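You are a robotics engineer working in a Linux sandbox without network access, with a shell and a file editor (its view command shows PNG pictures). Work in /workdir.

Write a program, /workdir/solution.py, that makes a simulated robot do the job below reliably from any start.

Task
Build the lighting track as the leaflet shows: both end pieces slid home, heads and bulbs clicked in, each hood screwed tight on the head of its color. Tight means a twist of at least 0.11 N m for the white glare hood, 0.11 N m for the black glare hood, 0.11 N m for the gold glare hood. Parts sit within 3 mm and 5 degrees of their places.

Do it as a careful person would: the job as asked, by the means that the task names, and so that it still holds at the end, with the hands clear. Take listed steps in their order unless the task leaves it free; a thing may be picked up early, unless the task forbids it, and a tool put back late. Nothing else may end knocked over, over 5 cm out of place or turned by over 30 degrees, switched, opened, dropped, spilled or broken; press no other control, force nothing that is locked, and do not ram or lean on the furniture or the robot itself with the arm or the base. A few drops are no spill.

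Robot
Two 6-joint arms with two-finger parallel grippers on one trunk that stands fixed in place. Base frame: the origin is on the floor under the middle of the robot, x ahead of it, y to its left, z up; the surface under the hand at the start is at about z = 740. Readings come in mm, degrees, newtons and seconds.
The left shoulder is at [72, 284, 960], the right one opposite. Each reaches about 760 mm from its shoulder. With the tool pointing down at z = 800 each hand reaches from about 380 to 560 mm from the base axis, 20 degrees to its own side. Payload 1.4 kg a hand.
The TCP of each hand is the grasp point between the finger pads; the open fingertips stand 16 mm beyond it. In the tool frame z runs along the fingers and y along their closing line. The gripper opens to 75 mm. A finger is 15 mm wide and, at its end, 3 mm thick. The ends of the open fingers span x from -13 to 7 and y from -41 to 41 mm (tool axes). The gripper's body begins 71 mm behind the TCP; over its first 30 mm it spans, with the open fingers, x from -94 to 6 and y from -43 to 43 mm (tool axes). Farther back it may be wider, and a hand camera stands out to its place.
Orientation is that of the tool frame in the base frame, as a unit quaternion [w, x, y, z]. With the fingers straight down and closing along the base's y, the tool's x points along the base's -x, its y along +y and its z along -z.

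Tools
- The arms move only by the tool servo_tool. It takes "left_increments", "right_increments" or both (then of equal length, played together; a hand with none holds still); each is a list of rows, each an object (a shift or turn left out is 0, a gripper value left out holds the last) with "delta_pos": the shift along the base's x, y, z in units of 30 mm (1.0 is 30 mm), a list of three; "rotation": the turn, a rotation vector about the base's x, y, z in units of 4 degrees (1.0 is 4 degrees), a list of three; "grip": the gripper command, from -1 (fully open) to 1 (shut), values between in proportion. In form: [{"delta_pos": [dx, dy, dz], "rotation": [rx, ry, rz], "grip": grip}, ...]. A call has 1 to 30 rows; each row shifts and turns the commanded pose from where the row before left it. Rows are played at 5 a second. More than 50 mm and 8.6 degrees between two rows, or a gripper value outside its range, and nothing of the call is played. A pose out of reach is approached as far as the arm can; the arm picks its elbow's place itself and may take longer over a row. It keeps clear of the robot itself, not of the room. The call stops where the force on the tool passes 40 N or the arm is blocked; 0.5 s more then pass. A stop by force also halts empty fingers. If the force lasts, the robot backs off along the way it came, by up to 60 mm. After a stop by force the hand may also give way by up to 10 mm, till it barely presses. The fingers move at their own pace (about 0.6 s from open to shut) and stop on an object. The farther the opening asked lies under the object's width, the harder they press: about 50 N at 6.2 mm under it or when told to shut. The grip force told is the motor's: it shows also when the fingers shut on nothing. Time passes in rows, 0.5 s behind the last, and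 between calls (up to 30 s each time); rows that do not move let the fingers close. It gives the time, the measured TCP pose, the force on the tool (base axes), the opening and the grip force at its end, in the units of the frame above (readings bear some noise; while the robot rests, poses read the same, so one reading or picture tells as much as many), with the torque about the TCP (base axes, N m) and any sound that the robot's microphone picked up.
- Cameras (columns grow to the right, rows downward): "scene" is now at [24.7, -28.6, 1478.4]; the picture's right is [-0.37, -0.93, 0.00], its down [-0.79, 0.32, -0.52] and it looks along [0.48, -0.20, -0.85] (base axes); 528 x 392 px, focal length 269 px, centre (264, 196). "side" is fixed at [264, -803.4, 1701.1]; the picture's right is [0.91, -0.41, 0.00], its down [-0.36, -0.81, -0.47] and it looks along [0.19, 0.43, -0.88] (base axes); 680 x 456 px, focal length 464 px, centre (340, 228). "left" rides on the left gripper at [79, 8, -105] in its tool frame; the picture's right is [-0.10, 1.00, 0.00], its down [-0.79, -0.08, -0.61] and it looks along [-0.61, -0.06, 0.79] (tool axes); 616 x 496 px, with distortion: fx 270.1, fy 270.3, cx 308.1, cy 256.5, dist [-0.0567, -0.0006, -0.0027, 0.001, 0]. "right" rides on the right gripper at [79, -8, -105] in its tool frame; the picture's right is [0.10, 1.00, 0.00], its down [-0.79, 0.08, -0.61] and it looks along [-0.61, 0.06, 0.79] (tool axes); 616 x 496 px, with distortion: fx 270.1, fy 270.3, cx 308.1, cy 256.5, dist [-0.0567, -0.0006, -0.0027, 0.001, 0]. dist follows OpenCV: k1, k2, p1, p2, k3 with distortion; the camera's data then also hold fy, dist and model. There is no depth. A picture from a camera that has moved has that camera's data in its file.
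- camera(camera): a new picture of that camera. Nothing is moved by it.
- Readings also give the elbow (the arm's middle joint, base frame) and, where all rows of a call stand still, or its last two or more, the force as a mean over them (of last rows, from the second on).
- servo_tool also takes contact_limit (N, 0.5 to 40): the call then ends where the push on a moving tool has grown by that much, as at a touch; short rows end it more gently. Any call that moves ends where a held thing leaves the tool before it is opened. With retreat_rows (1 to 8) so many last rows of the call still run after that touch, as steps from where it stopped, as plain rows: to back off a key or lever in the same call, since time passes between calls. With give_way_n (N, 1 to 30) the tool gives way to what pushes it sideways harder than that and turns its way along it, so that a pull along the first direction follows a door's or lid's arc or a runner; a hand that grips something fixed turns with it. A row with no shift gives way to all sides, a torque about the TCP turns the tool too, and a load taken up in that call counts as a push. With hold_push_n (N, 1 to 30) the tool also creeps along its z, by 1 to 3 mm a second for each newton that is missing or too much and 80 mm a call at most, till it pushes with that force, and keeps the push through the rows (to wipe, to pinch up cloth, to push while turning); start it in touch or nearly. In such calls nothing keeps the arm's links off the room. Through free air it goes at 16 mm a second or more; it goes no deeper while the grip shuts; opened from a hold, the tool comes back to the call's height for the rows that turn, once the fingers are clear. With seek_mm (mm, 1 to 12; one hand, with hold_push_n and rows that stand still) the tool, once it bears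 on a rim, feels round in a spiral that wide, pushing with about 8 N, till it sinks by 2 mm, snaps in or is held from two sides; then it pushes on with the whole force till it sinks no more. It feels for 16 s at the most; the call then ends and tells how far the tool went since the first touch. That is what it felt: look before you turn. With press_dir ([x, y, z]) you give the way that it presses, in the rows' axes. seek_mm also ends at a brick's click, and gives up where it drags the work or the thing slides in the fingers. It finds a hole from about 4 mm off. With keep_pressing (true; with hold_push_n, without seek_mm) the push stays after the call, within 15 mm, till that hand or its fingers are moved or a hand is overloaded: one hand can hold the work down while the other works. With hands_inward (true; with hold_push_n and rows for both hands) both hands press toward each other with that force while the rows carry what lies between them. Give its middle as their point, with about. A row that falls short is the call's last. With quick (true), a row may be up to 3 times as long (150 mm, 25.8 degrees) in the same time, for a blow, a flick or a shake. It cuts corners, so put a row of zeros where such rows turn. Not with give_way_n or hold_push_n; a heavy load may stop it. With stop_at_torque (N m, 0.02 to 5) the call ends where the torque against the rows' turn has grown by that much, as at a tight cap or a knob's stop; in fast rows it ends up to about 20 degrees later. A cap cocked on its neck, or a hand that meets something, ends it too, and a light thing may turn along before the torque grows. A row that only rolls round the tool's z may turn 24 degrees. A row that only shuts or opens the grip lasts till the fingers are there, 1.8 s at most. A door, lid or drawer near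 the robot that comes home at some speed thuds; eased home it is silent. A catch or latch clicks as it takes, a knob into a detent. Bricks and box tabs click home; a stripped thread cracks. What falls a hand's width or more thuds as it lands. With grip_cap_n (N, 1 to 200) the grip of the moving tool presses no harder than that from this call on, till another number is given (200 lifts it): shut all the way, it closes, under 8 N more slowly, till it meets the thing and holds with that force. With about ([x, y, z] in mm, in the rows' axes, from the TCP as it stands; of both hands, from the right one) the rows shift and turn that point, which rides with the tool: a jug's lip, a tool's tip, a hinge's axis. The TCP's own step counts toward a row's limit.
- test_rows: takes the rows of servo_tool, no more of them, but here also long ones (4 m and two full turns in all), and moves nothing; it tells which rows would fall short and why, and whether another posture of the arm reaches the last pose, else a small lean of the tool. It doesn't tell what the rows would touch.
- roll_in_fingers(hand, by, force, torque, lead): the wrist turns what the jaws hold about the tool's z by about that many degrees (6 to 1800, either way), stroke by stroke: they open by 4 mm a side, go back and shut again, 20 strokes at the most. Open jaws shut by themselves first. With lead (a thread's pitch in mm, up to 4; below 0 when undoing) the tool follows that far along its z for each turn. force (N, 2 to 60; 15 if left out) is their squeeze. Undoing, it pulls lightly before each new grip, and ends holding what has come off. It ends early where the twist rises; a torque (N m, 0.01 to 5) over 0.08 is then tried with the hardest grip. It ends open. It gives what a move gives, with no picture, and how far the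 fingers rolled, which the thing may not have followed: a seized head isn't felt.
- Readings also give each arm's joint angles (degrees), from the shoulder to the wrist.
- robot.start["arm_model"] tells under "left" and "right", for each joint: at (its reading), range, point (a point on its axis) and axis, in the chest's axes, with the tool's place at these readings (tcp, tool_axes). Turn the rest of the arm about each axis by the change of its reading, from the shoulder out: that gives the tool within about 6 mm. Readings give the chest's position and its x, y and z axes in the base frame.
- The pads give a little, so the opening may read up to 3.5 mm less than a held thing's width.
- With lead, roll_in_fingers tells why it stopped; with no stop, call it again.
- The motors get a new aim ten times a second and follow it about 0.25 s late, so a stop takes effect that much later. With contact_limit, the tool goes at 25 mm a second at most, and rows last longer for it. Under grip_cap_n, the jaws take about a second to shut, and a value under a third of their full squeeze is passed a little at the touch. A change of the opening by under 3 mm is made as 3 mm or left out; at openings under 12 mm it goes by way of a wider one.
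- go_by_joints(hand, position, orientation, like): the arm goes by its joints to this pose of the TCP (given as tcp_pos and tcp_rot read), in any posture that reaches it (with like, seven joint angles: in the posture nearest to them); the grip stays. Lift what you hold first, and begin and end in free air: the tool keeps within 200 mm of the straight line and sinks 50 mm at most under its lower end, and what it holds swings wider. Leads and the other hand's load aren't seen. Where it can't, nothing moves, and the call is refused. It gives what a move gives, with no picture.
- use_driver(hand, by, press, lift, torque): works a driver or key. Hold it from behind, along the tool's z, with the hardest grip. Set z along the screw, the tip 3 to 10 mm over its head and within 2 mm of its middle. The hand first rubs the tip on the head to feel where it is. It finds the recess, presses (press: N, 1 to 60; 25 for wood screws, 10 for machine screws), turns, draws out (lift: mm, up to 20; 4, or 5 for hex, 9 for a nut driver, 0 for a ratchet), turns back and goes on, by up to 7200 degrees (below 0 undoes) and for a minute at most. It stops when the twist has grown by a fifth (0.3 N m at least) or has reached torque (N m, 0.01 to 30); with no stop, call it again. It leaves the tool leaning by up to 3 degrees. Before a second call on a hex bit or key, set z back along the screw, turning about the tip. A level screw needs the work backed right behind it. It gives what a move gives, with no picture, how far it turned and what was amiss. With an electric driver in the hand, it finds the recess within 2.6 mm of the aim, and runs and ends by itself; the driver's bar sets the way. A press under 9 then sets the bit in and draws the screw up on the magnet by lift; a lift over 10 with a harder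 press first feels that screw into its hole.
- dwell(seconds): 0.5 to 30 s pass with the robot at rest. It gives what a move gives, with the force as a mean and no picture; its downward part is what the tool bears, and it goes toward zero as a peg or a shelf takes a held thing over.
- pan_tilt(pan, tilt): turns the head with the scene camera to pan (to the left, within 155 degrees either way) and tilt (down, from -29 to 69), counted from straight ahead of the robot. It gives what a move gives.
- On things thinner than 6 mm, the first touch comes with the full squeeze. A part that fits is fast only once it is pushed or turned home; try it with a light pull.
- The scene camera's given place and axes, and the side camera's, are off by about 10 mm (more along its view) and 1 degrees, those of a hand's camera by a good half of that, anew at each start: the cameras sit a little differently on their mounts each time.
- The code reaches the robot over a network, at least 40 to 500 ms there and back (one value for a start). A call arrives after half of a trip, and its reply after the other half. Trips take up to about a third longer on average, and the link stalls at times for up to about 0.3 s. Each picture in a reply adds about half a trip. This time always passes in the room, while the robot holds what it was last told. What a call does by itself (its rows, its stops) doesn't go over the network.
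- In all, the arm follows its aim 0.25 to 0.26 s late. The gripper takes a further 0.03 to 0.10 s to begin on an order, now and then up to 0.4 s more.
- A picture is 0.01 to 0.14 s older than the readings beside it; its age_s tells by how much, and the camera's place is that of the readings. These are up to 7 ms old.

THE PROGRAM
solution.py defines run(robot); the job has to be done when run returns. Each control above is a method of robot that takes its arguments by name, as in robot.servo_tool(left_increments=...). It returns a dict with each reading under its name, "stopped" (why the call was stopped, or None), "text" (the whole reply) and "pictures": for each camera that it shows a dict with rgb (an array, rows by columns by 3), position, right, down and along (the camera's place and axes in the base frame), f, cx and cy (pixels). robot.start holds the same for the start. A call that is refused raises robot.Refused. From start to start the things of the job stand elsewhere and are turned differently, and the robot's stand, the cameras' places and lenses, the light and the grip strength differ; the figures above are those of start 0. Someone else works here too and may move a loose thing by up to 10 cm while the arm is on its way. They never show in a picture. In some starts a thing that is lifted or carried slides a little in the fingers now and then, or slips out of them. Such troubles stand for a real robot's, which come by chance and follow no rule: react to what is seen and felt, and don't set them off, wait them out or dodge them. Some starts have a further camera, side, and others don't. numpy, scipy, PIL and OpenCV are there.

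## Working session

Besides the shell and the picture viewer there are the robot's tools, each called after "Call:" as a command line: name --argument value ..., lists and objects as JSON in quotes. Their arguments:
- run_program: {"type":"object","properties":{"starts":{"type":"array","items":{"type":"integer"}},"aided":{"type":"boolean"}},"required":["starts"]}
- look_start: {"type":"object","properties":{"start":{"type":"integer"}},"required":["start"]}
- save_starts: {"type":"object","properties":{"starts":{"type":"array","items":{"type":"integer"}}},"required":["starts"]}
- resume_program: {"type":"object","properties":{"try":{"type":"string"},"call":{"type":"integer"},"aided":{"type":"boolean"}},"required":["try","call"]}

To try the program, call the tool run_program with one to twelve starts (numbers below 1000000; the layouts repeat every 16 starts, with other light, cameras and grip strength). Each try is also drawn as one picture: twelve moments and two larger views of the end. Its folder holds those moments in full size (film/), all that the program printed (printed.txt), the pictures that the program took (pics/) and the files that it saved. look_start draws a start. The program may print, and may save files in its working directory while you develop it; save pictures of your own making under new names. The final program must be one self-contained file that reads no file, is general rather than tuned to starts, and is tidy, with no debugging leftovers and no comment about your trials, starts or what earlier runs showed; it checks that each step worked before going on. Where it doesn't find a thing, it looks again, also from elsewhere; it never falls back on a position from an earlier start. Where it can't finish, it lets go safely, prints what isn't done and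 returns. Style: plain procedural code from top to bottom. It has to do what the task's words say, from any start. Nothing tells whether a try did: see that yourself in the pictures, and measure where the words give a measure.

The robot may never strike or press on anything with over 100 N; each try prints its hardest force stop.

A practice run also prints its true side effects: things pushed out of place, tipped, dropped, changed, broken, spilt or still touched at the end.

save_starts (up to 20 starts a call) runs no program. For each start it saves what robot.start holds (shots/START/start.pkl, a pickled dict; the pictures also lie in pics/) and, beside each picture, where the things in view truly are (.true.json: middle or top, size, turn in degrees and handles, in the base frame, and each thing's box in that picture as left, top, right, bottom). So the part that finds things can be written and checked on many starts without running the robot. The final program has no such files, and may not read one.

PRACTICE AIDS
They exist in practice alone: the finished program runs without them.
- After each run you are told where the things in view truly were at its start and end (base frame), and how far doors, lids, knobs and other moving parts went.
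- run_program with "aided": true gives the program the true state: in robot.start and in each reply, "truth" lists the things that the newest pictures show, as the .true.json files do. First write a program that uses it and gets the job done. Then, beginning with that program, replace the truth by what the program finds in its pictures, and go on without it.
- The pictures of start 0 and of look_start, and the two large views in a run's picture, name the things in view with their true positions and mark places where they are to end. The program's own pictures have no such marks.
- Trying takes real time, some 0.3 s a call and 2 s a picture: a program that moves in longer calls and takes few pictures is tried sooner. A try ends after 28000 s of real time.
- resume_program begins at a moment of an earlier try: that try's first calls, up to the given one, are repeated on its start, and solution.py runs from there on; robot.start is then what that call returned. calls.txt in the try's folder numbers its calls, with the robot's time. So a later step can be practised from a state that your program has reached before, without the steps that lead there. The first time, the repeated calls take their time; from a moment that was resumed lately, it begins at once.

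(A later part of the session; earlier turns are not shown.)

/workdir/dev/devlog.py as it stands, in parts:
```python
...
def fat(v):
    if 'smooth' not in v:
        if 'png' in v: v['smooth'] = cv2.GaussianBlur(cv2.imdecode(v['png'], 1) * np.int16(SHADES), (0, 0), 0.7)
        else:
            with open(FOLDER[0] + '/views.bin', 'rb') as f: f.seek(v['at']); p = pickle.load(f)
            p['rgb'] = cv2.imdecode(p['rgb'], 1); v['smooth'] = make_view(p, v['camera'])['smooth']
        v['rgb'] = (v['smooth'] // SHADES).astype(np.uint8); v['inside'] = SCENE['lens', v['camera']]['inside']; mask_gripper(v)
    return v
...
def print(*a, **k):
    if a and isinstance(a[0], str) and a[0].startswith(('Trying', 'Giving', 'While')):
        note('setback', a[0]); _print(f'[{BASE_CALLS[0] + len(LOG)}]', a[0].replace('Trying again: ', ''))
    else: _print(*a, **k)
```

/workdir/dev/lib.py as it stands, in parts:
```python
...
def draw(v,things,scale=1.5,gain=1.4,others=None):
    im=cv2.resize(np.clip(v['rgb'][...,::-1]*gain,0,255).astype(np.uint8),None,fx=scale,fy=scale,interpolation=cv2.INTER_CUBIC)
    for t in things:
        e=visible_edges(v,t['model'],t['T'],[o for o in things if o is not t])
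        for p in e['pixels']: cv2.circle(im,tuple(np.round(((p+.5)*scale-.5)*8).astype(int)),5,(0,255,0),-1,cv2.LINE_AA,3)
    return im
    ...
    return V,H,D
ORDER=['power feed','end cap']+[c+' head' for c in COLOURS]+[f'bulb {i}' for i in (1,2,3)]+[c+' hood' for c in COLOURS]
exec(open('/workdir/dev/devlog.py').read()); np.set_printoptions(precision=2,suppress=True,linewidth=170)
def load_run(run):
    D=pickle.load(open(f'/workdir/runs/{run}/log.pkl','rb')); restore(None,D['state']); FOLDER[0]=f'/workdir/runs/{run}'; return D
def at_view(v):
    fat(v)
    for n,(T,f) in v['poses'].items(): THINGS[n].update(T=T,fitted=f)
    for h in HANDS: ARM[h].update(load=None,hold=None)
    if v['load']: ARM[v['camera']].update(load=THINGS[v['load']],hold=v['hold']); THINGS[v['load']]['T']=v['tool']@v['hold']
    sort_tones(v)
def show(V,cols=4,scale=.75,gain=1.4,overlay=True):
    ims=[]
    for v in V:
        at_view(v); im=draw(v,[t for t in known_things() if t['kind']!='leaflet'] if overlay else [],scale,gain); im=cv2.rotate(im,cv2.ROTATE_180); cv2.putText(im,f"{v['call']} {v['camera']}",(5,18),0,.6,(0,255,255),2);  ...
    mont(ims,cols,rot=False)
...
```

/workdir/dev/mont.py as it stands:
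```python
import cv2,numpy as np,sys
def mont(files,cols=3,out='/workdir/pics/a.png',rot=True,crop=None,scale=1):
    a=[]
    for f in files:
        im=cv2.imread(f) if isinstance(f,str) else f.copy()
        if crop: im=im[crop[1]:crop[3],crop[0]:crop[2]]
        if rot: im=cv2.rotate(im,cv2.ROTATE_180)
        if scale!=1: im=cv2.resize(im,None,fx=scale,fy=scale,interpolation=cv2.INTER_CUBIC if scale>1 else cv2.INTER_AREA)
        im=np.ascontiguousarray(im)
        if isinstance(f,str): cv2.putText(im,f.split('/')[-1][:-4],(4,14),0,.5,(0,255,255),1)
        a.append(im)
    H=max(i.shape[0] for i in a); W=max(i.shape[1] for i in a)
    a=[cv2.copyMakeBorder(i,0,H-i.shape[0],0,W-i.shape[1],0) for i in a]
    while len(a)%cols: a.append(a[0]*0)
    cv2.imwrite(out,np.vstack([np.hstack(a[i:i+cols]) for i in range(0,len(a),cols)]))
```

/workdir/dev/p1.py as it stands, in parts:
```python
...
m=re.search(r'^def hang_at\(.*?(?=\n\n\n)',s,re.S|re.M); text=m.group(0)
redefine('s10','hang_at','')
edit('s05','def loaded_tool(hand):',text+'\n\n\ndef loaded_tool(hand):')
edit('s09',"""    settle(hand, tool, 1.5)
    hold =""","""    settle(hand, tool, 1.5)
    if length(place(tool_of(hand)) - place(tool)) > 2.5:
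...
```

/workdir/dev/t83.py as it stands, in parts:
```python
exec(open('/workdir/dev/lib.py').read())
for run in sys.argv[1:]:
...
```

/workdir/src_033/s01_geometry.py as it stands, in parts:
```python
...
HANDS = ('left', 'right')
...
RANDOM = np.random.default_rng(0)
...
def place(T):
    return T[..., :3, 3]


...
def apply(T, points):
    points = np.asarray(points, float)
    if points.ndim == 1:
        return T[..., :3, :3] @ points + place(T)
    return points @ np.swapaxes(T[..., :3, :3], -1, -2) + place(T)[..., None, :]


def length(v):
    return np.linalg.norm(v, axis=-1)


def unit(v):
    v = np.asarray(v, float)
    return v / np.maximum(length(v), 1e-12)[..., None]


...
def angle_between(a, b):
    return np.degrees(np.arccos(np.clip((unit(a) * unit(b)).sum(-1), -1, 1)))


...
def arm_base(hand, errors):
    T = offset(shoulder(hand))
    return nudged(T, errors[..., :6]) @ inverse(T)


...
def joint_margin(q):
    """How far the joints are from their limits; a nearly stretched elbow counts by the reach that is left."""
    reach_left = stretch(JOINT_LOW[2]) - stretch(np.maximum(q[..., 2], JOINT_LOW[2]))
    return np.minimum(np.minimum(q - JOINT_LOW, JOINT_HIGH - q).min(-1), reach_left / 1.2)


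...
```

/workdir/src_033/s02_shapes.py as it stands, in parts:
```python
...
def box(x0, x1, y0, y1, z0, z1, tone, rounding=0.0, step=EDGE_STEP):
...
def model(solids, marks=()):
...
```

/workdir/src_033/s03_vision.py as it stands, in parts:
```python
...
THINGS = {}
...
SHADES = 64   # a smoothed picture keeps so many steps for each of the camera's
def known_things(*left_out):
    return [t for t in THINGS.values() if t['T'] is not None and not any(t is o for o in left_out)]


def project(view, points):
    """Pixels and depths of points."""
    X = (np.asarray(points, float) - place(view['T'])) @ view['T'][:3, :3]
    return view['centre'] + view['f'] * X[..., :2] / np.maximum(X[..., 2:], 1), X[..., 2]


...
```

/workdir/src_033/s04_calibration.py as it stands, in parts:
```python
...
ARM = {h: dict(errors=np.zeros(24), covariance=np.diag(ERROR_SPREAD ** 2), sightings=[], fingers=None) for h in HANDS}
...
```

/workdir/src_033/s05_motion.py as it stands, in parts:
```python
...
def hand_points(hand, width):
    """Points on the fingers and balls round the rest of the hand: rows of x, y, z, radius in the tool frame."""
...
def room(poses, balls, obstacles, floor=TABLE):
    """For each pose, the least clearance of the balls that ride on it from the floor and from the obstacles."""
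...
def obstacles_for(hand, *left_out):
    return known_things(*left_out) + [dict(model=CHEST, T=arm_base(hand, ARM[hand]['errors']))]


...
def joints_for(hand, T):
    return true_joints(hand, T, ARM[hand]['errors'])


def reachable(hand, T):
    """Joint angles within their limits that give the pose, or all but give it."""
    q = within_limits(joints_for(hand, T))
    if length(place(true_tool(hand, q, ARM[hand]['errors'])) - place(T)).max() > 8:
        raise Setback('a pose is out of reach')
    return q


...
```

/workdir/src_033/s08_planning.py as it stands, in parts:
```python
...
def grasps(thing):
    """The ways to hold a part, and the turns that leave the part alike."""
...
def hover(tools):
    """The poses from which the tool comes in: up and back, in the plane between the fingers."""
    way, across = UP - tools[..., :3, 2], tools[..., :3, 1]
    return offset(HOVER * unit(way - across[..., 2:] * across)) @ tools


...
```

```bash
cd /workdir && cat src/s02_shapes.py src/s07_finding.py
```

```text
# ---------------------------------------------------------------- shapes
# A model is a list of convex solids and flat marks. Each row of its edges holds a point,
# the edge's direction, the normals of the two faces that meet there, and their rounding.

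EDGE_STEP = 3.0
UP = (0, 0, 1.0)


def line_edge(a, b, n1, n2, rounding=0.0, step=EDGE_STEP):
    a, b = np.asarray(a, float), np.asarray(b, float)
    count = max(2, int(length(b - a) / step))
    t = (np.arange(count)[:, None] + 0.5) / count
    return np.hstack([a + t * (b - a), np.tile(np.r_[unit(b - a), n1, n2, rounding], (count, 1))])


def ring_edge(r, z, n1, n2, x=0.0):
    a = np.linspace(0, 2 * np.pi, max(8, int(2 * np.pi * r / EDGE_STEP)), endpoint=False)
    c, s, one = np.cos(a), np.sin(a), np.ones(len(a))
    return np.c_[x + r * c, r * s, z * one, -s, c, 0 * one,
                 n1[0] * c, n1[0] * s, n1[1] * one, n2[0] * c, n2[0] * s, n2[1] * one, 0 * one]


def box(x0, x1, y0, y1, z0, z1, tone, rounding=0.0, step=EDGE_STEP):
    ends = np.array([[x0, y0, z0], [x1, y1, z1]], float)
    core = ends + [[rounding], [-rounding]]
    edges = []
    for k, u, v in zip(*grid((0, 1, 2), (0, 1), (0, 1))):
        i, j = (k + 1) % 3, (k + 2) % 3
        line = core.copy()
        line[:, i], line[:, j] = core[u, i], core[v, j]
        edges.append(line_edge(*line, np.eye(3)[i] * (2 * u - 1), np.eye(3)[j] * (2 * v - 1), rounding, step))
    planes = np.c_[np.vstack([-np.eye(3), np.eye(3)]), np.r_[-ends[0], ends[1]] - 0.4 * rounding]
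    return dict(edges=np.vstack(edges), hull=np.stack(grid(*ends.T), -1), planes=planes, cones=[], tone=tone)


def lathe(profile, tone):
    """A convex solid turned about z; the profile lists (radius, z) from the bottom up."""
    p = np.array(profile, float)
    d = np.diff(p, axis=0)
    normals = np.vstack([[0, -1], unit(np.c_[d[:, 1], -d[:, 0]]), [0, 1]])
    a = np.arange(16) * np.pi / 8
    c, s = np.cos(a), np.sin(a)
    planes = [np.c_[n[0] * c, n[0] * s, n[1] + 0 * c, 0.98 * n[0] * r + n[1] * z + 0 * c]
              for (r, z), n in zip(p, normals[1:-1])]
    return dict(edges=np.vstack([ring_edge(r, z, normals[i], normals[i + 1]) for i, (r, z) in enumerate(p)]),
                hull=np.vstack([np.c_[r * c, r * s, z + 0 * c] for r, z in p]),
                planes=np.vstack(planes + [[0, 0, -1, -p[0, 1]], [0, 0, 1, p[-1, 1]]]),
                cones=[np.r_[p[i], p[i + 1], normals[i + 1]] for i in range(len(d))], tone=tone)


def wedge(corners, tone='black'):
    return dict(edges=np.zeros((0, 13)), hull=np.array(corners, float), cones=[], tone=tone,
                planes=np.unique(ConvexHull(corners).equations.round(6), axis=0) * [1, 1, 1, -1])


def faceted(corners, tone):
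    """A wedge whose edges show."""
    solid = wedge(corners, tone)
    planes, corners = solid['planes'], solid['hull']
    on = abs(corners @ planes[:, :3].T - planes[:, 3]) < 1e-3
    edges = [line_edge(*corners[on[:, i] & on[:, j]], planes[i, :3], planes[j, :3])
             for i in range(len(planes)) for j in range(i) if (on[:, i] & on[:, j]).sum() == 2]
    return {**solid, 'edges': np.vstack(edges)}


def slot_mark(x, y, half_x, half_y, z, tone):
    c = np.array([(x + i * half_x, y + j * half_y, z) for i, j in ((-1, -1), (1, -1), (1, 1), (-1, 1))])
    sides = [line_edge(c[i - 1], c[i], UP, UP, step=min(EDGE_STEP, length(c[i] - c[i - 1]) / 8.5)) for i in range(4)]
    return dict(edges=np.vstack(sides), facing=1, tone=tone)


def disc_mark(r, z, tone, x=0.0, facing=1):
    return dict(edges=ring_edge(r, z, (0, facing), (0, facing), x), facing=facing, tone=tone)


def model(solids, marks=()):
    hull = np.vstack([s['hull'] for s in solids])
    return dict(solids=solids, marks=marks, hull=hull, radius=length(hull).max(),
                edges=np.vstack([s['edges'] for s in [*solids, *marks]]),
                cones=np.array([c for s in solids for c in s['cones']]).reshape(-1, 6),
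                planes=np.vstack([s['planes'] for s in solids]),
                first=np.cumsum([0] + [len(s['planes']) for s in solids[:-1]]))


TRACK_TOP, BOARD_TOP, TRACK_HALF, SLOT_PITCH = 32.0, 12.0, 190.0, 110.0


def tongue(root, tip):
    """An end piece's tongue, which is bevelled at its tip."""
    sections = ((root, 0), (tip - 1.7 * np.sign(tip), 0), (tip, 1.5))
    return faceted([(x, a * (14.1 - less), b * (6.1 - less) - 3) for x, less in sections for a in (1, -1) for b in (-1, 1)], 'white')


def make_model(kind, colour='white'):
    if kind == 'track':
        return model([box(-37.5, 37.5, -280, 280, 0, BOARD_TOP, 'wood', step=6),
                      box(-18, 18, -TRACK_HALF, TRACK_HALF, BOARD_TOP, TRACK_TOP, 'white', step=6)],
                     [slot_mark(0, k * SLOT_PITCH, 6.9, 25.3, TRACK_TOP, 'black') for k in (-1, 0, 1)])
    if kind == 'head block':
        return model([box(-140, 140, -30, 30, -11, 11, 'wood', step=6)],
                     [slot_mark(95 * k, 0, 26.35, 7.25, 11, 'any') for k in (-1, 0, 1)])
    if kind == 'bulb block':
        return model([box(-105, 105, -27.5, 27.5, -11, 11, 'wood', step=6)],
                     [disc_mark(10.4, 11, 'any', 80 * k) for k in (-1, 0, 1)])
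    if kind == 'leaflet':
        stand = [(x, y, z) for x in (-208, 208) for y, z in ((-146, -3), (146, -3), (-63, -173))]
        return model([box(-210, 210, -148, 148, -2, 0, 'white', step=8), wedge(stand, 'white')])
    if kind == 'feed':
        return model([box(-36, 20.2, -18, 18, -13, 13, 'white', 2), tongue(20.2, 36)],
                     [disc_mark(8.9, 13.2, 'any', -15.6), disc_mark(3, 13.3, 'any', 8.1)])
    if kind == 'cap':
        return model([box(-3.1, 19, -18, 18, -13, 13, 'white', 2), tongue(-3.1, -19)])
    if kind == 'head':
        return model([box(-25, 25, -5.85, 5.85, -44.5, -34, 'black'), box(-31, 31, -16.1, 16.1, -34, -13.6, colour, 2),
                      lathe([(7, -13.6), (7, 3.9)], colour), lathe([(24.8, 3.9), (29, 7.9), (29, 36.1)], colour),
                      lathe([(24.9, 36.1), (24.9, 44.5)], colour)], [disc_mark(22.8, 44.5, 'any' if colour == 'white' else colour)])
    if kind == 'bulb':
        return model([lathe([(8.8, -25.5), (10.1, -24.1), (10.1, -11.3)], 'white'),
                      lathe([(10.1, -11.3), (22.6, 6.4), (22.6, 10.4)], 'white'), lathe([(25, 10.4), (25, 24.6)], 'white')],
                     [disc_mark(22.5, 25.4, 'white'), disc_mark(6.9, 25.6, 'gold')])
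    return model([lathe([(29, -23), (29, 23)], colour)], [disc_mark(22.2, 23, 'any'), disc_mark(25, -23, 'any', facing=-1)])


def gripper_model(width):
    """The fingers and the gripper's body, in the tool frame."""
    solids = [box(-94, 9, -width / 2 - 28, width / 2 + 28, -200, -56, 'black', step=200)]
    tip = [(6.6, 0, 16), (6.6, 2.6, 16), (-5, 0, 16), (-5, 2.6, 16)]
    knee = [(6.6, 0, -13), (6.6, 7.8, -13), (-29, 0, -13), (-29, 7.8, -13)]
    root = [(7, 0, -57), (7, 26, -57), (-70, 0, -57), (-70, 26, -57)]
    for s in (1, -1):
        solids += [wedge((np.array(c) + [0, width / 2, 0]) * [1, s, 1]) for c in (tip + knee, knee + root)]
    return model(solids)


def gap(shape, points):
    """How far points (in the model's frame) lie outside the model; never more than the true distance."""
    beyond = points.astype(np.float32) @ shape['planes'][:, :3].T.astype(np.float32) - shape['planes'][:, 3].astype(np.float32)
    return np.maximum.reduceat(beyond, shape['first'], axis=-1).min(-1)


def hidden(shape, eye, points, grow=0.0):
    """Which points the model hides from the eye, all in the model's frame."""
    distance, normals = length(points - eye), shape['planes'][:, :3]
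    slope = unit(points - eye) @ normals.T
    slope[abs(slope) < 1e-9] = 1e-9
    t = (shape['planes'][:, 3] + grow - normals @ eye) / slope
    enter = np.maximum.reduceat(np.where(slope < 0, t, 0), shape['first'], axis=1)
    leave = np.minimum.reduceat(np.where(slope > 0, t, 1e9), shape['first'], axis=1)
    return (enter + 1 < np.minimum(leave, distance[:, None])).any(1)


def outline(shape, eye):
    """Points and directions of the edges and contours that face the eye, in the model's frame."""
    e = shape['edges']
    n1, n2, ray = e[:, 6:9], e[:, 9:12], unit(eye - e[:, :3])
    a, b = (n1 * ray).sum(1), (n2 * ray).sum(1)
    out = unit(np.where(((a > 0) != (b > 0))[:, None], n1 * abs(b)[:, None] + n2 * abs(a)[:, None], n1 + n2))
    rows = [np.c_[e[:, :3] + out * e[:, 12:], e[:, 3:6]][np.maximum(a, b) > 0.08]]
    for r0, z0, r1, z1, nr, nz in shape['cones']:
        cosine = (r0 - nz * (eye[2] - z0) / nr) / max(np.hypot(eye[0], eye[1]), 1e-6)
        if abs(cosine) < 0.97:
            for bearing in np.arctan2(eye[1], eye[0]) + np.array([1, -1]) * np.arccos(cosine):
                u = np.array([np.cos(bearing), np.sin(bearing), 0])
                rows.append(line_edge(r0 * u + [0, 0, z0], r1 * u + [0, 0, z1], UP, UP)[:, :6])
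    rows = np.vstack(rows)
    return rows[:, :3], rows[:, 3:]


# ---------------------------------------------------------------- finding the loose things

RESTS = {   # the ways a thing may lie, the usual one first
    'head block': [rx(0)], 'bulb block': [rx(0)],
    'feed': [rx(0), rx(180), rx(90), rx(-90), ry(-90)],
    'cap': [rx(0), rx(180), rx(90), rx(-90), ry(90)],
    'head': [rx(74), rx(92) @ rz(90), rx(180), rx(58), rx(90), rx(108), rx(75) @ rz(90)],
    'bulb': [rx(0), rx(66.6), rx(180)],
    'hood': [rx(0), rx(90), rx(180)]}
STEADY_RESTS = {'feed': 5, 'cap': 5, 'head': 2, 'bulb': 2, 'hood': 2}   # so many of them serve for setting a part down
ROUND = ('bulb', 'hood')
END_PIECES = ('feed', 'cap')
TWO_FACED = ('feed', 'cap', 'hood')   # these look much the same upside down, but seldom lie so


def alike_turns(kind, step=15):
    """The turns that leave a thing of this kind looking the same."""
    return rz(np.arange(0, 360, step if kind in ROUND else 180 if kind == 'head' else 360))


def resting(thing, turns):
    """The turned poses, set down on the table at the origin."""
    return shift(0, 0, TABLE - apply(turns, thing['model']['hull'])[..., 2].min(-1)) @ turns


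def levelled(thing, T):
    """The pose set exactly on the table, if it is all but one of the thing's firm rests."""
    for rest in RESTS[thing['kind']][:2 if thing['kind'] == 'head' else None]:
        ups = rest[2, :3] @ alike_turns(thing['kind'], 1)[:, :3, :3]
        up = T[:3, :3] @ ups[angle_between(ups, T[2, :3]).argmin()]
        flat = nudged(T, np.r_[0, 0, 0, np.degrees(np.cross(up, UP))])
        drop = apply(flat, thing['model']['hull'])[:, 2].min() - TABLE
        if angle_between(up, UP) < 4 and abs(drop) < 4:
            return shift(0, 0, -drop) @ flat
    return T


def loose_evidence(view, others):
    """Evidence for things on the table; what lies beyond its edges tells nothing, nor does white before the leaflet."""
    if 'zone' not in view:
        top = cv2.erode(((view['tones']['table'] > 50) & view['clear'] & over_table(view, TABLE, -40)).astype(np.uint8), np.ones((5, 5)))
        view['zone'] = np.zeros_like(top)
        if top.any():
            cv2.fillConvexPoly(view['zone'], cv2.convexHull(cv2.findNonZero(top)), 1)
    maps = {tone: np.where(view['zone'], m, np.minimum(m, 0)) for tone, m in evidence(view, others).items()}
    backdrop = np.zeros_like(view['zone'])
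    paint(backdrop, view, THINGS['leaflet']['model'], THINGS['leaflet']['T'], {'white': 1})
    maps['white'][(backdrop > 0) & (view['tones']['white'] > -30)] = 0
    maps['any'] = np.maximum.reduce([np.maximum(m, 0) for m in maps.values()])
    return maps


def blobs(views, maps, tone):
    """Places just over the table that show the tone from most sides, the plainest first."""
    x, y = np.meshgrid(np.arange(150, 950, 5.0), np.arange(-1000, 1000, 5.0))
    spots = np.dstack([x, y, 0 * x + TABLE + 18])
    votes, weights = 0, 0.05
    for view, view_maps in zip(views, maps):
        weight = in_sight(view, spots) * (300 / np.maximum(length(spots - place(view['T'])), 300)) ** 3
        votes = votes + weight * np.maximum(sample(view_maps[tone], project(view, spots)[0]), 0) / 100
        weights = weights + weight
    votes = cv2.GaussianBlur(votes / weights * (table_margin(spots) > -15), (0, 0), 1.6)
    peaks = (votes > 0.25) & (votes == cv2.dilate(votes, np.ones((11, 11), np.uint8)))
    return spots[peaks][np.argsort(-votes[peaks])]


def best_views(views, spot, radius, others, count):
    """The indices of the views that show the spot's surroundings best."""
    ball = spot + radius * np.stack(grid((-1, 0, 1), (-1, 0, 1), (-0.3, 0.4)), -1) * 0.7
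    marks = []
    for view in views:
        eye = place(view['T'])
        free = in_sight(view, ball)
        for other in others:
            if free.any() and length(place(other['T']) - spot) < other['model']['radius'] + 150:
                free &= ~hidden(other['model'], apply(inverse(other['T']), eye), apply(inverse(other['T']), ball)) | (ball[:, 2] < spot[2])
        marks.append(free.mean() ** 3 * (eye[2] - spot[2]) / max(length(eye - spot), 220) ** 2)
    return [i for i in np.argsort(marks)[::-1][:count] if marks[i] > 0.12 * max(marks)]


def match_level(views, maps, shape, poses, cell, slide):
    """Slides the model along the table from each pose, by up to slide cells, against all views at once.

    Gives the poses found, best first, the area that each explains, and its share of the model's area.
    """
    tones = sorted({s['tone'] for s in [*shape['solids'], *shape['marks']]})
    inks = {t: tuple(float(t == name) for name in tones) for t in tones}
    middle, half = place(poses).mean(0), int(shape['radius'] / cell + 30 / cell + 2)
    span = np.arange(-half - slide, half + slide + 1) * cell
    spots = middle + np.dstack([*np.meshgrid(span, -span), np.zeros((len(span),) * 2)])
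    size, spectra, areas = [fft.next_fast_len(len(span), True)] * 2, 0, 0
    for view, view_maps in zip(views, maps):
        eye, pixels = place(view['T']), project(view, spots)[0]
        from_above = dict(T=offset(eye) @ rx(180), f=(eye - middle)[2] / cell, centre=half + (eye - middle)[:2] * [1, -1] / cell)
        field = np.array([resampled(view_maps[t], pixels) for t in tones])
        stencils = np.zeros((len(poses), len(tones), 2 * half + 1, 2 * half + 1), np.float32)
        for stencil, T in zip(stencils, poses):
            canvas = np.zeros((4 * half + 2, 4 * half + 2, len(tones)), np.float32)
            paint(canvas, from_above, shape, T, inks, 0, 2)
            stencil[:] = np.atleast_3d(cv2.resize(canvas, stencil.shape[1:], interpolation=cv2.INTER_AREA)).transpose(2, 0, 1)
        spectra = spectra + (fft.rfft2(field, size) * fft.rfft2(stencils, size).conj()).sum(1)
        areas = areas + stencils.sum((1, 2, 3))
    tables = fft.irfft2(spectra, size)[:, :2 * slide + 1, :2 * slide + 1].reshape(len(poses), -1)
    v, u = np.divmod(tables.argmax(1), 2 * slide + 1)
    scores = tables.max(1)
    order = np.argsort(-scores)
    found = shift((u - slide) * cell, (slide - v) * cell, 0) @ poses
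    return found[order], scores[order] * cell ** 2 / len(views), (scores / np.maximum(areas, 1))[order]


def guesses(views, maps, thing, spot, count):
    """Rough poses of the thing near the spot, going by so many of the views; as pairs of a score and a pose."""
    shape, found = thing['model'], []
    for k, rest in enumerate(RESTS[thing['kind']]):
        upright = thing['kind'] in ROUND and abs(rest[2, 2]) > 0.99
        turns = rz(np.arange(0, 180 if 'block' in thing['kind'] else 360, 360 if upright else 15.0)) @ rest
        poses, scores, shares = match_level(views[:count], maps[:count], shape, offset(spot * [1, 1, 0]) @ resting(thing, turns),
                                            shape['radius'] / 12, 11)
        apart = angle_between(poses[:, :3, 0], poses[0, :3, 0]) > 60
        found += [(scores[i] * (0.9 if k else 1), poses[i]) for i in {0, apart.argmax()} if shares[i] > 0.3]
    found.sort(key=lambda guess: -guess[0])
    return [guess for guess in found[:4] if guess[0] > 0.8 * found[0][0]]


def judge(views, maps, thing, T, others):
    """Fits the thing to the views from the pose T on, and tells how well it then suits them."""
    fit = fit_jointly(views, thing['model'], T, spring(8, 8, 8, 8, 8, 8), others)
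    total, telling, _ = np.sum([agreement(view, m, thing['model'], L) * (length(place(view['T']) - place(T)) / view['f']) ** 2
                                for view, m, L in zip(views, maps, fit['local'])], 0)
    lowest = apply(fit['T'], thing['model']['hull'])[:, 2].min() - TABLE
    fit.update(purity=total / max(telling, 1), score=max(total, 0) / len(views) * fit['support'] ** 2)
    if thing['kind'] in TWO_FACED and fit['T'][2, 2] < -0.9:
        fit['score'] *= 0.7
    apart = all(gap(t['model'], apply(inverse(t['T']), place(fit['T']))) > -5 for t in others if t['kind'] != 'leaflet')
    fit['good'] = fit['support'] > 0.42 and fit['purity'] > 0.5 and -6 < lowest < 45 and fit['count'] > 25 and apart
    return fit


def refine(views, maps, thing, T, others):
    """The best fit from a rough pose; the thing may lean on something or stand on it."""
    shape = thing['model']
    fits = [judge(views, maps, thing, T, others)]
    if fits[0]['support'] < 0.7:
        for size in (1, 0.6, 0.3):
            steps = RANDOM.normal(0, size, (24, 6)) * [0, 0, 7, 8, 8, 8] * ([1, 1, 0, 0, 0, 1] if 'block' in thing['kind'] else 1)
            poses = nudged(T, np.vstack([np.zeros(6), steps]))
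            poses[:, 2, 3] += np.maximum(TABLE - 1 - apply(poses, shape['hull'])[..., 2].min(-1), 0)
            T = match_level(views, maps, shape, poses, min(shape['radius'] / 20, 4), 6)[0][0]
        fits.append(judge(views, maps, thing, T, others))
    return max(fits, key=lambda fit: (fit['good'], fit['score']))


def find_things(views):
    """Looks in the views for all loose things that have no pose, the largest first."""
    for tone in ('wood', 'gold', 'black', 'white'):
        trials = {}
        while True:
            wanted = {t['kind']: t for t in THINGS.values() if t['T'] is None and t['colour'] == tone and t['kind'] in RESTS}
            if not wanted:
                break
            others = known_things()
            maps = [loose_evidence(view, others) for view in views]
            queue = []
            for spot in blobs(views, maps, tone)[:14]:
                for kind, thing in wanted.items():
                    chosen = best_views(views, spot, min(thing['model']['radius'], 100), others, 4)
                    sight = [views[i] for i in chosen], [maps[i] for i in chosen], thing
                    if chosen and (kind, *spot) not in trials:
                        trials[(kind, *spot)] = dict(guesses=guesses(*sight, spot, 3) or guesses(*sight, spot, 1))
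                    if chosen and trials[(kind, *spot)]['guesses']:
                        queue.append((trials[(kind, *spot)], sight))
            best = None
            for trial, sight in sorted(queue, key=lambda entry: -entry[0]['guesses'][0][0]):
                if best and trial['guesses'][0][0] < 0.8 * best[2]:
                    break
                if 'fit' not in trial:
                    trial['fit'] = max((refine(*sight, T, others) for _, T in trial['guesses']), key=lambda fit: (fit['good'], fit['score']))
                if trial['fit']['good'] and (not best or trial['fit']['score'] > best[0]['score']):
                    best = trial['fit'], sight[2], trial['guesses'][0][0]
            if not best:
                break
            best[1].update(T=levelled(best[1], best[0]['T']), shunned=0.0)
            trials = {key: trial for key, trial in trials.items() if length(np.array(key[1:]) - place(best[0]['T'])) > 70 + best[1]['model']['radius']}


def missing_things():
    return [t for t in THINGS.values() if t['T'] is None and t['kind'] in RESTS]


def search(views):
    """Looks further around, with the given views to begin with, until every loose thing is found."""
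    views, cells = list(views), table_cells()
    weights = 0.3 + sum(4 * np.exp(-0.5 * (length(cells - t['last']) / 100) ** 2) for t in missing_things() if 'last' in t) + 0 * cells[:, 0]
    for attempt in range(8):
        if views:
            find_things(views)
        if not missing_things():
            return
        if attempt % 3 == 1:
            for hand in HANDS:
                park(hand)
            overview = look_from_head()
            for tone in {t['colour'] for t in missing_things()}:
                for spot in blobs([overview], [loose_evidence(overview, known_things())], tone)[:8]:
                    weights = weights + 6 * np.exp(-0.5 * (length(cells - spot) / 40) ** 2)
        for _ in range(2):
            seen = np.max([0 * weights] + [coverage(view, cells) for view in views[-8:] if attempt > 3] + [coverage(view, cells) for view in views if attempt <= 3], 0)
            views += look_further(cells, weights, seen)
```

```bash
cd /workdir && export OMP_NUM_THREADS=1 && cat > dev/t84.py <<'E'
exec(open('/workdir/dev/lib.py').read())
ims=[]
for run,calls in (('033_start72',(489,491,501)),('033_start60',(54,57,59,62))):
    D=load_run(run)
    print([v['call'] for v in D['views']][-8:])
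    for v in D['views']:
        if v['call'] in calls:
            at_view(v); im=cv2.rotate(draw(v,[t for t in known_things() if t['kind']!='leaflet'],.75,1.4),cv2.ROTATE_180); cv2.putText(im,f"{v['call']} {v['camera']}",(5,18),0,.6,(0,255,255),2); ims.append(im)
mont(ims,3,rot=False)
D=load_run('033_start60'); t=THINGS['power feed']; print(t['T'], [ (n,None if u['T'] is None else place(u['T']).round()) for n,u in THINGS.items()])
for h in HANDS: print(h, ARM[h]['errors'][:6])
table=grasps(t); tools=t['T']@table['poses']
for h in HANDS:
    q=joints_for(h,tools); m=joint_margin(q); mh=joint_margin(joints_for(h,hover(tools))); sp=room(tools,hand_points(h,53),obstacles_for(h,t)); sp2=room(tools,hand_points(h,53),known_things(t)); lean=angle_between(tools[:,:3,2],[0,0,-1])
    ok=(m>2)&(lean<72)&(sp2>0); print(h,'reachable',ok.sum(),'with hover',(ok&(mh>2)).sum(),'clear of chest',(ok&(sp>0)).sum(), 'best spare',sp[ok].max() if ok.any() else None)
    for i in np.nonzero(ok)[0][np.argsort(-sp[ok])][:6]: print('  ',q[i].round(),m[i].round(),mh[i].round(),sp[i].round(1),lean[i].round(),table['costs'][i],table['widths'][i])
E
python dev/t84.py
```

```text
[625, 627, 630, 632, 635, 637, 640, 642]
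[37, 42, 44, 48, 50, 54, 60, 62]
[[  0.67   0.74   0.   176.37]
 [ -0.74   0.67   0.   356.43]
 [  0.    -0.     1.   753.  ]
 [  0.     0.     0.     1.  ]] [('track', array([407., 170., 740.])), ('leaflet', array([767.,  99., 873.])), ('head block', array([493., 365., 751.])), ('bulb block', array([505.,  35., 751.])), ('power feed', array([176., 356., 753.])), ('end cap', array([ 290., -230.,  753.])), ('white head', array([433., 553., 766.])), ('bulb 1', array([580., 370., 766.])), ('white hood', array([ 650., -180.,  763.])), ('black head', array([304., 608., 771.])), ('bulb 2', array([576., 118., 766.])), ('black hood', array([601., -37., 763.])), ('gold head', array([327., 217., 765.])), ('bulb 3', array([ 552., -175.,  766.])), ('gold hood', array([ 382., -251.,  763.]))]
left [ 6.44 -2.68 -1.42 -0.01 -0.83  0.06]
right [ 2.38 -4.3  -1.75 -0.09 -1.46 -0.12]
left reachable 1238 with hover 1176 clear of chest 0 best spare -25.223709106445312
   [ -5.  28. 144.  30. 102. -26.] 31.0 36.0 -25.2 25.0 6.0 36
   [  0.  30. 141.  33. 106. -18.] 34.0 39.0 -25.9 31.0 11.0 36
   [ -5.  25. 143.  32. 102. -26.] 32.0 37.0 -26.4 25.0 11.0 36
   [ -3.  36. 136.  39. 105. -22.] 39.0 35.0 -26.6 35.0 6.0 36
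   [ -3.  31. 139.  36. 103. -23.] 36.0 37.0 -26.7 30.0 11.0 36
   [ -1.  25. 145.  29. 105. -20.] 30.0 35.0 -26.9 26.0 11.0 36
right reachable 15 with hover 15 clear of chest 0 best spare -41.31785583496094
   [ 74.  79.  38.  12.  61. -16.] 9.0 22.0 -41.3 55.0 11.0 36
   [ 76.  75.  46.   7.  65. -19.] 16.0 32.0 -47.4 55.0 11.0 36
   [ 76.  80.  32.  21.  67. -21.] 5.0 18.0 -47.7 50.0 11.0 36
   [ 75.  78.  39.  13.  59. -33.] 10.0 25.0 -48.6 55.0 9.0 36
   [ 75.  80.  35.  15.  59. -33.] 7.0 23.0 -49.8 55.0 9.0 36
   [ 77.  81.  29.  21.  68. -21.] 3.0 17.0 -49.8 50.0 6.0 36
```

View /workdir/pics/a.png

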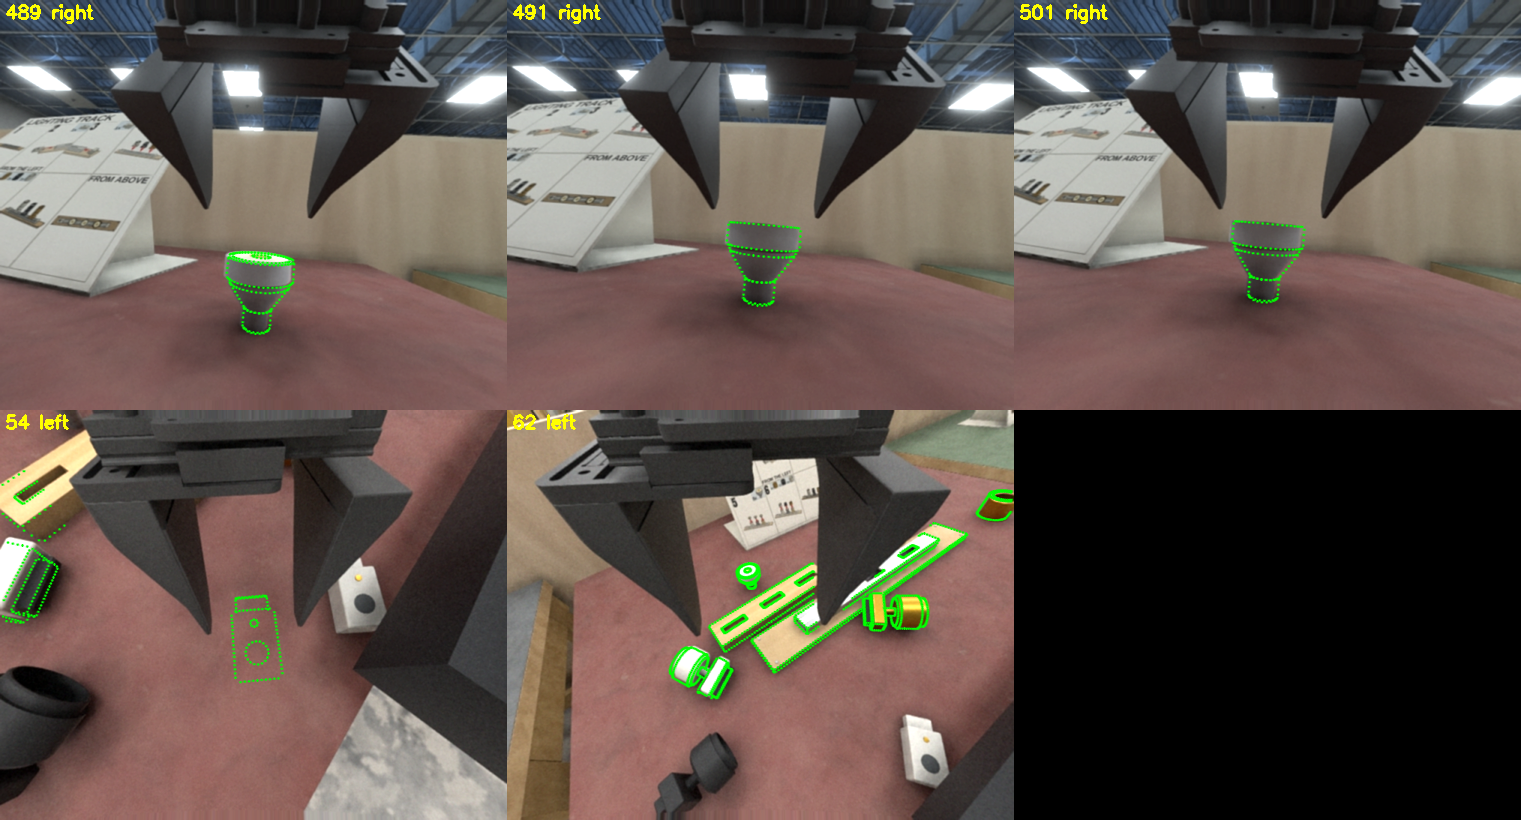

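```bash
cd /workdir && export OMP_NUM_THREADS=1 && cat > dev/t85.py <<'E'
exec(open('/workdir/dev/lib.py').read())
ims=[]; plate=model([box(-250,170,-425,425,795,862,'black',step=8)])
cands=[]
for run in ('033_start60','033_start71','033_start73','033_start63','033_start68'):
    D=load_run(run); got=0
    P=np.array([[170,y,z] for y in (-425,-300,-150,0,150,300,425) for z in (795,862)],float)
    sc=[]
    for v in D['views']:
        if v['camera'] not in HANDS: continue
        B=arm_base(v['camera'],ARM[v['camera']]['errors']); X=apply(B,P); px,d=project(v,X); ins=(d>30)&(px[:,0]>10)&(px[:,0]<606)&(px[:,1]>120)&(px[:,1]<490)
        sc.append((ins.sum()+(place(v['T'])[2]<900)*2*(ins.sum()>1)+RANDOM.random()*.5,v))
    sc.sort(key=lambda s:-s[0]); used=[]
    for s,v in sc:
        if len(used)>=2 or s<2: break
        if any(length(place(v['T'])-place(u['T']))<80 for u in used): continue
        used.append(v); at_view(v); B=arm_base(v['camera'],ARM[v['camera']]['errors'])
        im=cv2.rotate(draw(v,[dict(model=plate,T=B)],.9,2.2),cv2.ROTATE_180); cv2.putText(im,f"{run[-2:]} {v['call']} {v['camera']} {place(v['T']).round()}",(5,18),0,.6,(0,255,255),2); ims.append(im)
mont(ims[:9],3,rot=False)
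E
python dev/t85.py
```

```text
(no output)
```

View /workdir/pics/a.png

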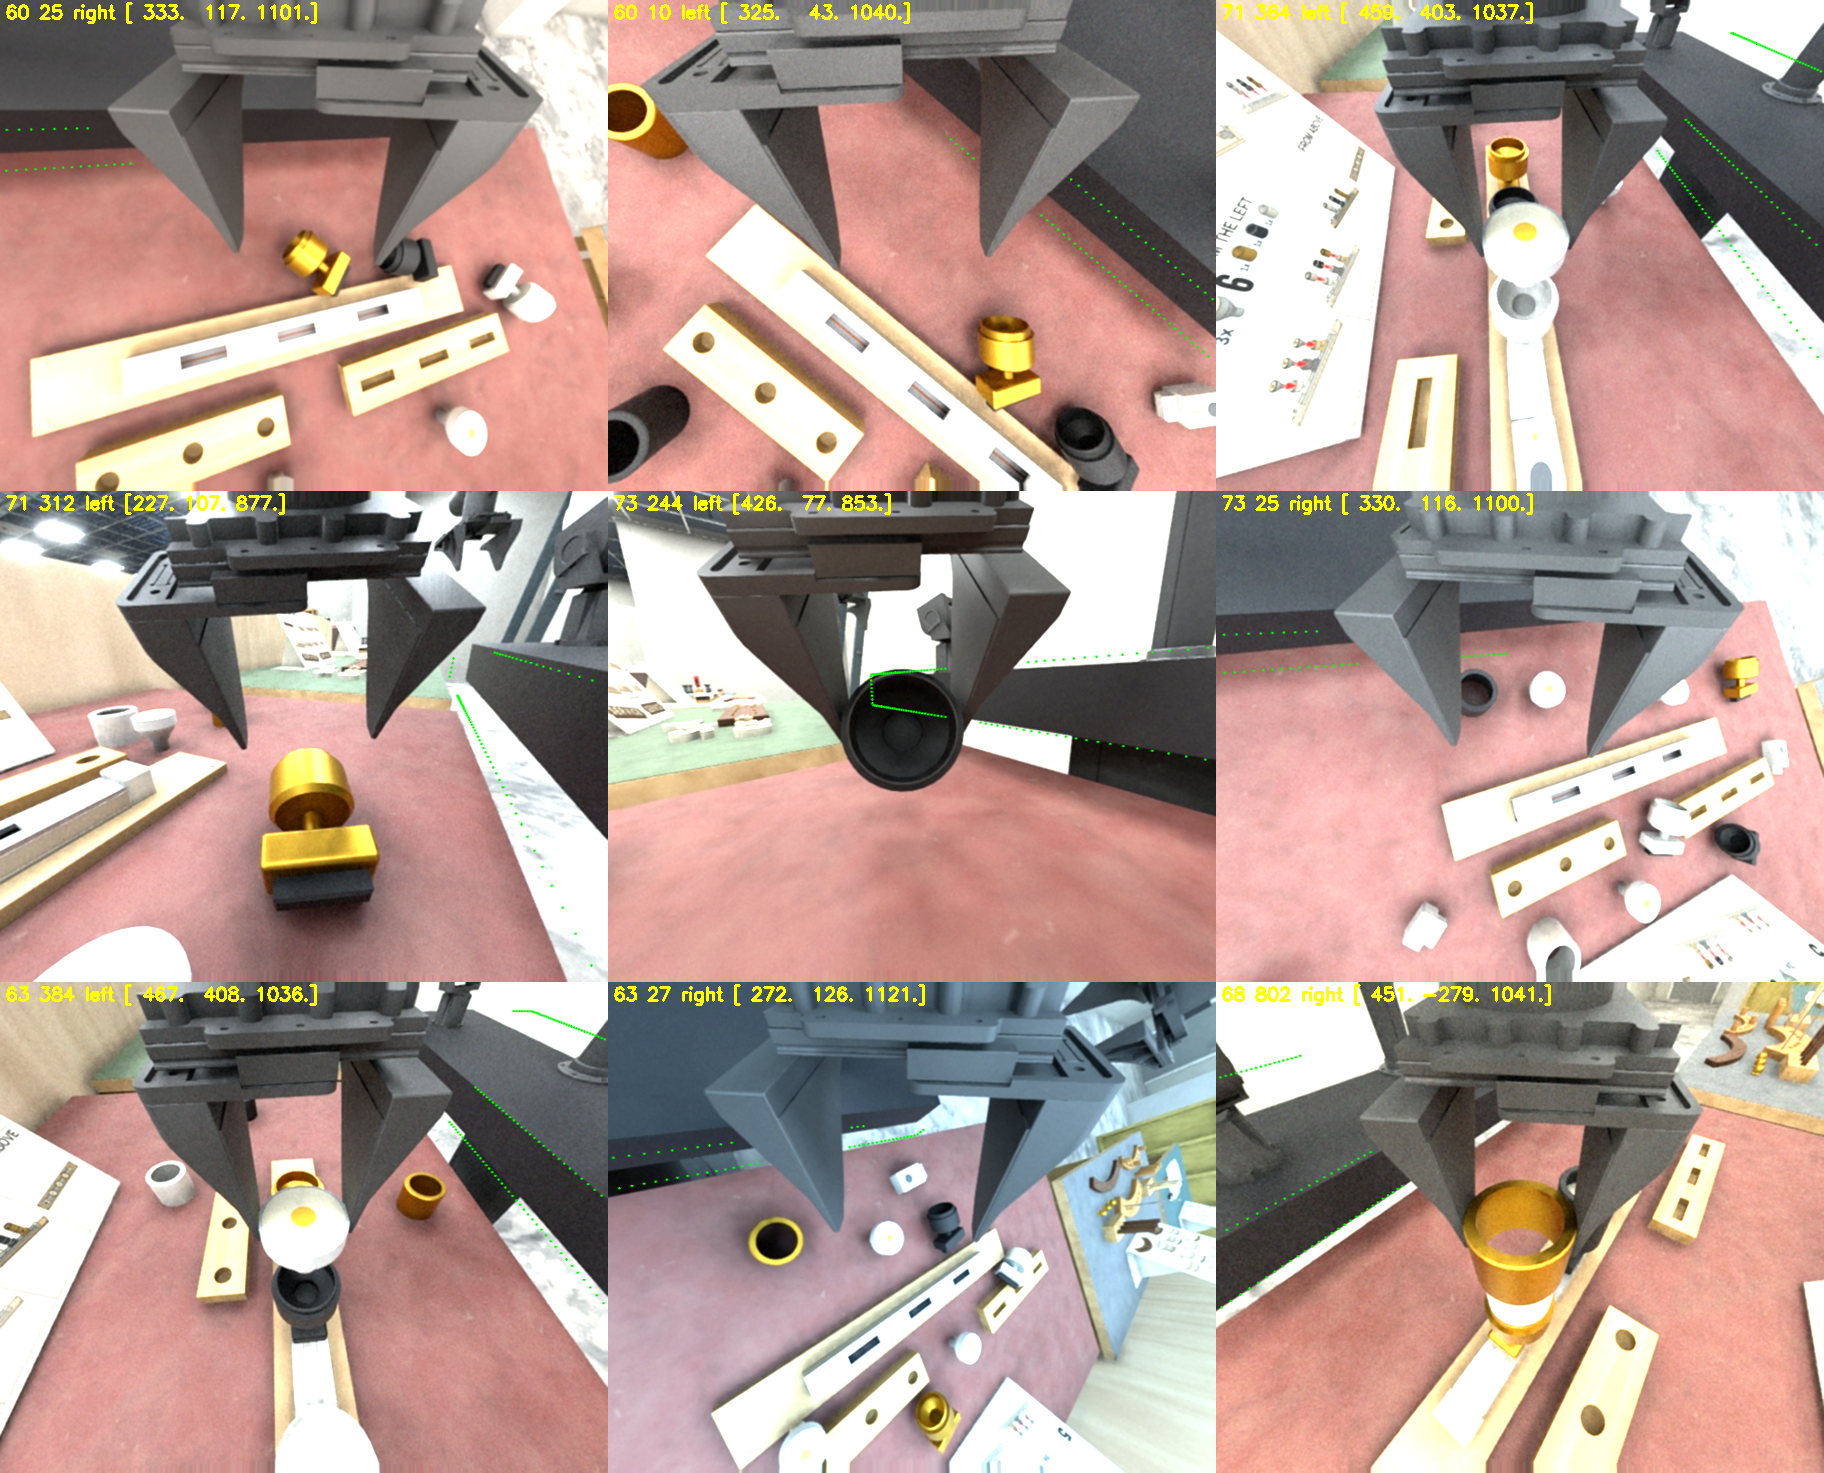

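```bash
cd /workdir && export OMP_NUM_THREADS=1 && cat > dev/t86.py <<'E'
exec(open('/workdir/dev/lib.py').read())
xs=np.arange(100,200,1.0); zs=np.arange(750,900,1.0); ys=np.arange(-380,381,20.0); Y=np.arange(360,480,1.0)
for run in ('033_start60','033_start71','033_start63','033_start68','033_start64'):
    D=load_run(run); acc=np.zeros((len(xs),len(zs))); cnt=acc*0+50; a2={1:np.zeros((len(Y),len(zs))),-1:np.zeros((len(Y),len(zs)))}; c2={k:v*0+10 for k,v in a2.items()}
    for v in D['views'][:140]:
        if v['camera'] not in HANDS: continue
        B=arm_base(v['camera'],ARM[v['camera']]['errors'])
        X=apply(B,np.array([[150,y,830] for y in np.arange(-420,421,60)],float)); px,d=project(v,X)
        if ((d>30)&(px[:,0]>10)&(px[:,0]<606)&(px[:,1]>10)&(px[:,1]<490)).sum()<1: continue
        fat(v); g=np.log(v['smooth'].astype(np.float32).mean(2)/SHADES+8); gx=cv2.Sobel(g,-1,1,0); gy=cv2.Sobel(g,-1,0,1); clear=v['clear'].astype(np.float32)
        def score(P,dirn):
            p,d=project(v,apply(B,P)); p2,_=project(v,apply(B,P+dirn)); t=unit(p2-p); p=p.astype(np.float32)
            s=lambda im: cv2.remap(im,p[...,0],p[...,1],cv2.INTER_LINEAR)
            w=(s(clear)>.99)&(d>30); return w*np.minimum(abs(s(gx)*t[...,1]-s(gy)*t[...,0]),.5),w
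        XX,ZZ=np.meshgrid(xs,zs,indexing='ij')
        for y in ys:
            e,w=score(np.dstack([XX,0*XX+y,ZZ]),[0,1,0]); acc+=e; cnt+=w
        YY,ZZ=np.meshgrid(Y,zs,indexing='ij')
        for sgn in (1,-1):
            for x in np.arange(0,131,15.):
                e,w=score(np.dstack([0*YY+x,sgn*YY,ZZ]),[1,0,0]); a2[sgn]+=e; c2[sgn]+=w
        for k in ('smooth','rgb','clear','inside'): v.pop(k,None)
    def peaks(m,u):
        pk=np.argwhere((m==cv2.dilate(m,np.ones((15,15))))); pk=sorted(pk,key=lambda p:-m[tuple(p)])[:3]; return [(u[i],zs[j],round(float(m[i,j]),2)) for i,j in pk]
    f=lambda L:' '.join('(%d %d %.2f)'%p for p in L)
    print(run,'front',f(peaks(acc/cnt,xs)),'| left',f(peaks(a2[1]/c2[1],Y)),'| right',f(peaks(a2[-1]/c2[-1],Y)))
E
time python dev/t86.py; grep -n "CHEST" src/*
```

```text
033_start60 front (150 798 0.19) (141 777 0.13) (122 758 0.13) | left (419 756 0.23) (424 772 0.21) (424 773 0.21) | right (360 750 0.00) (360 751 0.00) (360 752 0.00)
033_start71 front (142 796 0.28) (150 805 0.27) (154 750 0.25) | left (442 858 0.25) (396 874 0.25) (382 877 0.24) | right (403 863 0.27) (445 861 0.26) (464 858 0.26)
033_start63 front (163 796 0.31) (163 858 0.24) (174 750 0.21) | left (433 859 0.25) (434 859 0.25) (434 860 0.25) | right (431 751 0.07) (419 756 0.07) (361 756 0.07)
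033_start68 front (167 794 0.32) (167 856 0.23) (194 871 0.23) | left (455 857 0.36) (456 854 0.36) (456 855 0.36) | right (396 882 0.21) (397 880 0.21) (397 881 0.21)
033_start64 front (164 859 0.40) (162 794 0.37) (188 808 0.26) | left (473 854 0.41) (463 855 0.41) (433 837 0.22) | right (458 858 0.20) (470 857 0.19) (449 859 0.19)
src/s05_motion.py:7:CHEST = model([box(-250, 175, -430, 430, TABLE, 868, 'black', step=200)])
src/s05_motion.py:66:    return known_things(*left_out) + [dict(model=CHEST, T=arm_base(hand, ARM[hand]['errors']))]
src/s05_motion.py:344:    paint(covered, view, CHEST, np.eye(4), {'black': 1})
real	0m17.620s
user	0m17.928s
sys	0m0.389s
```

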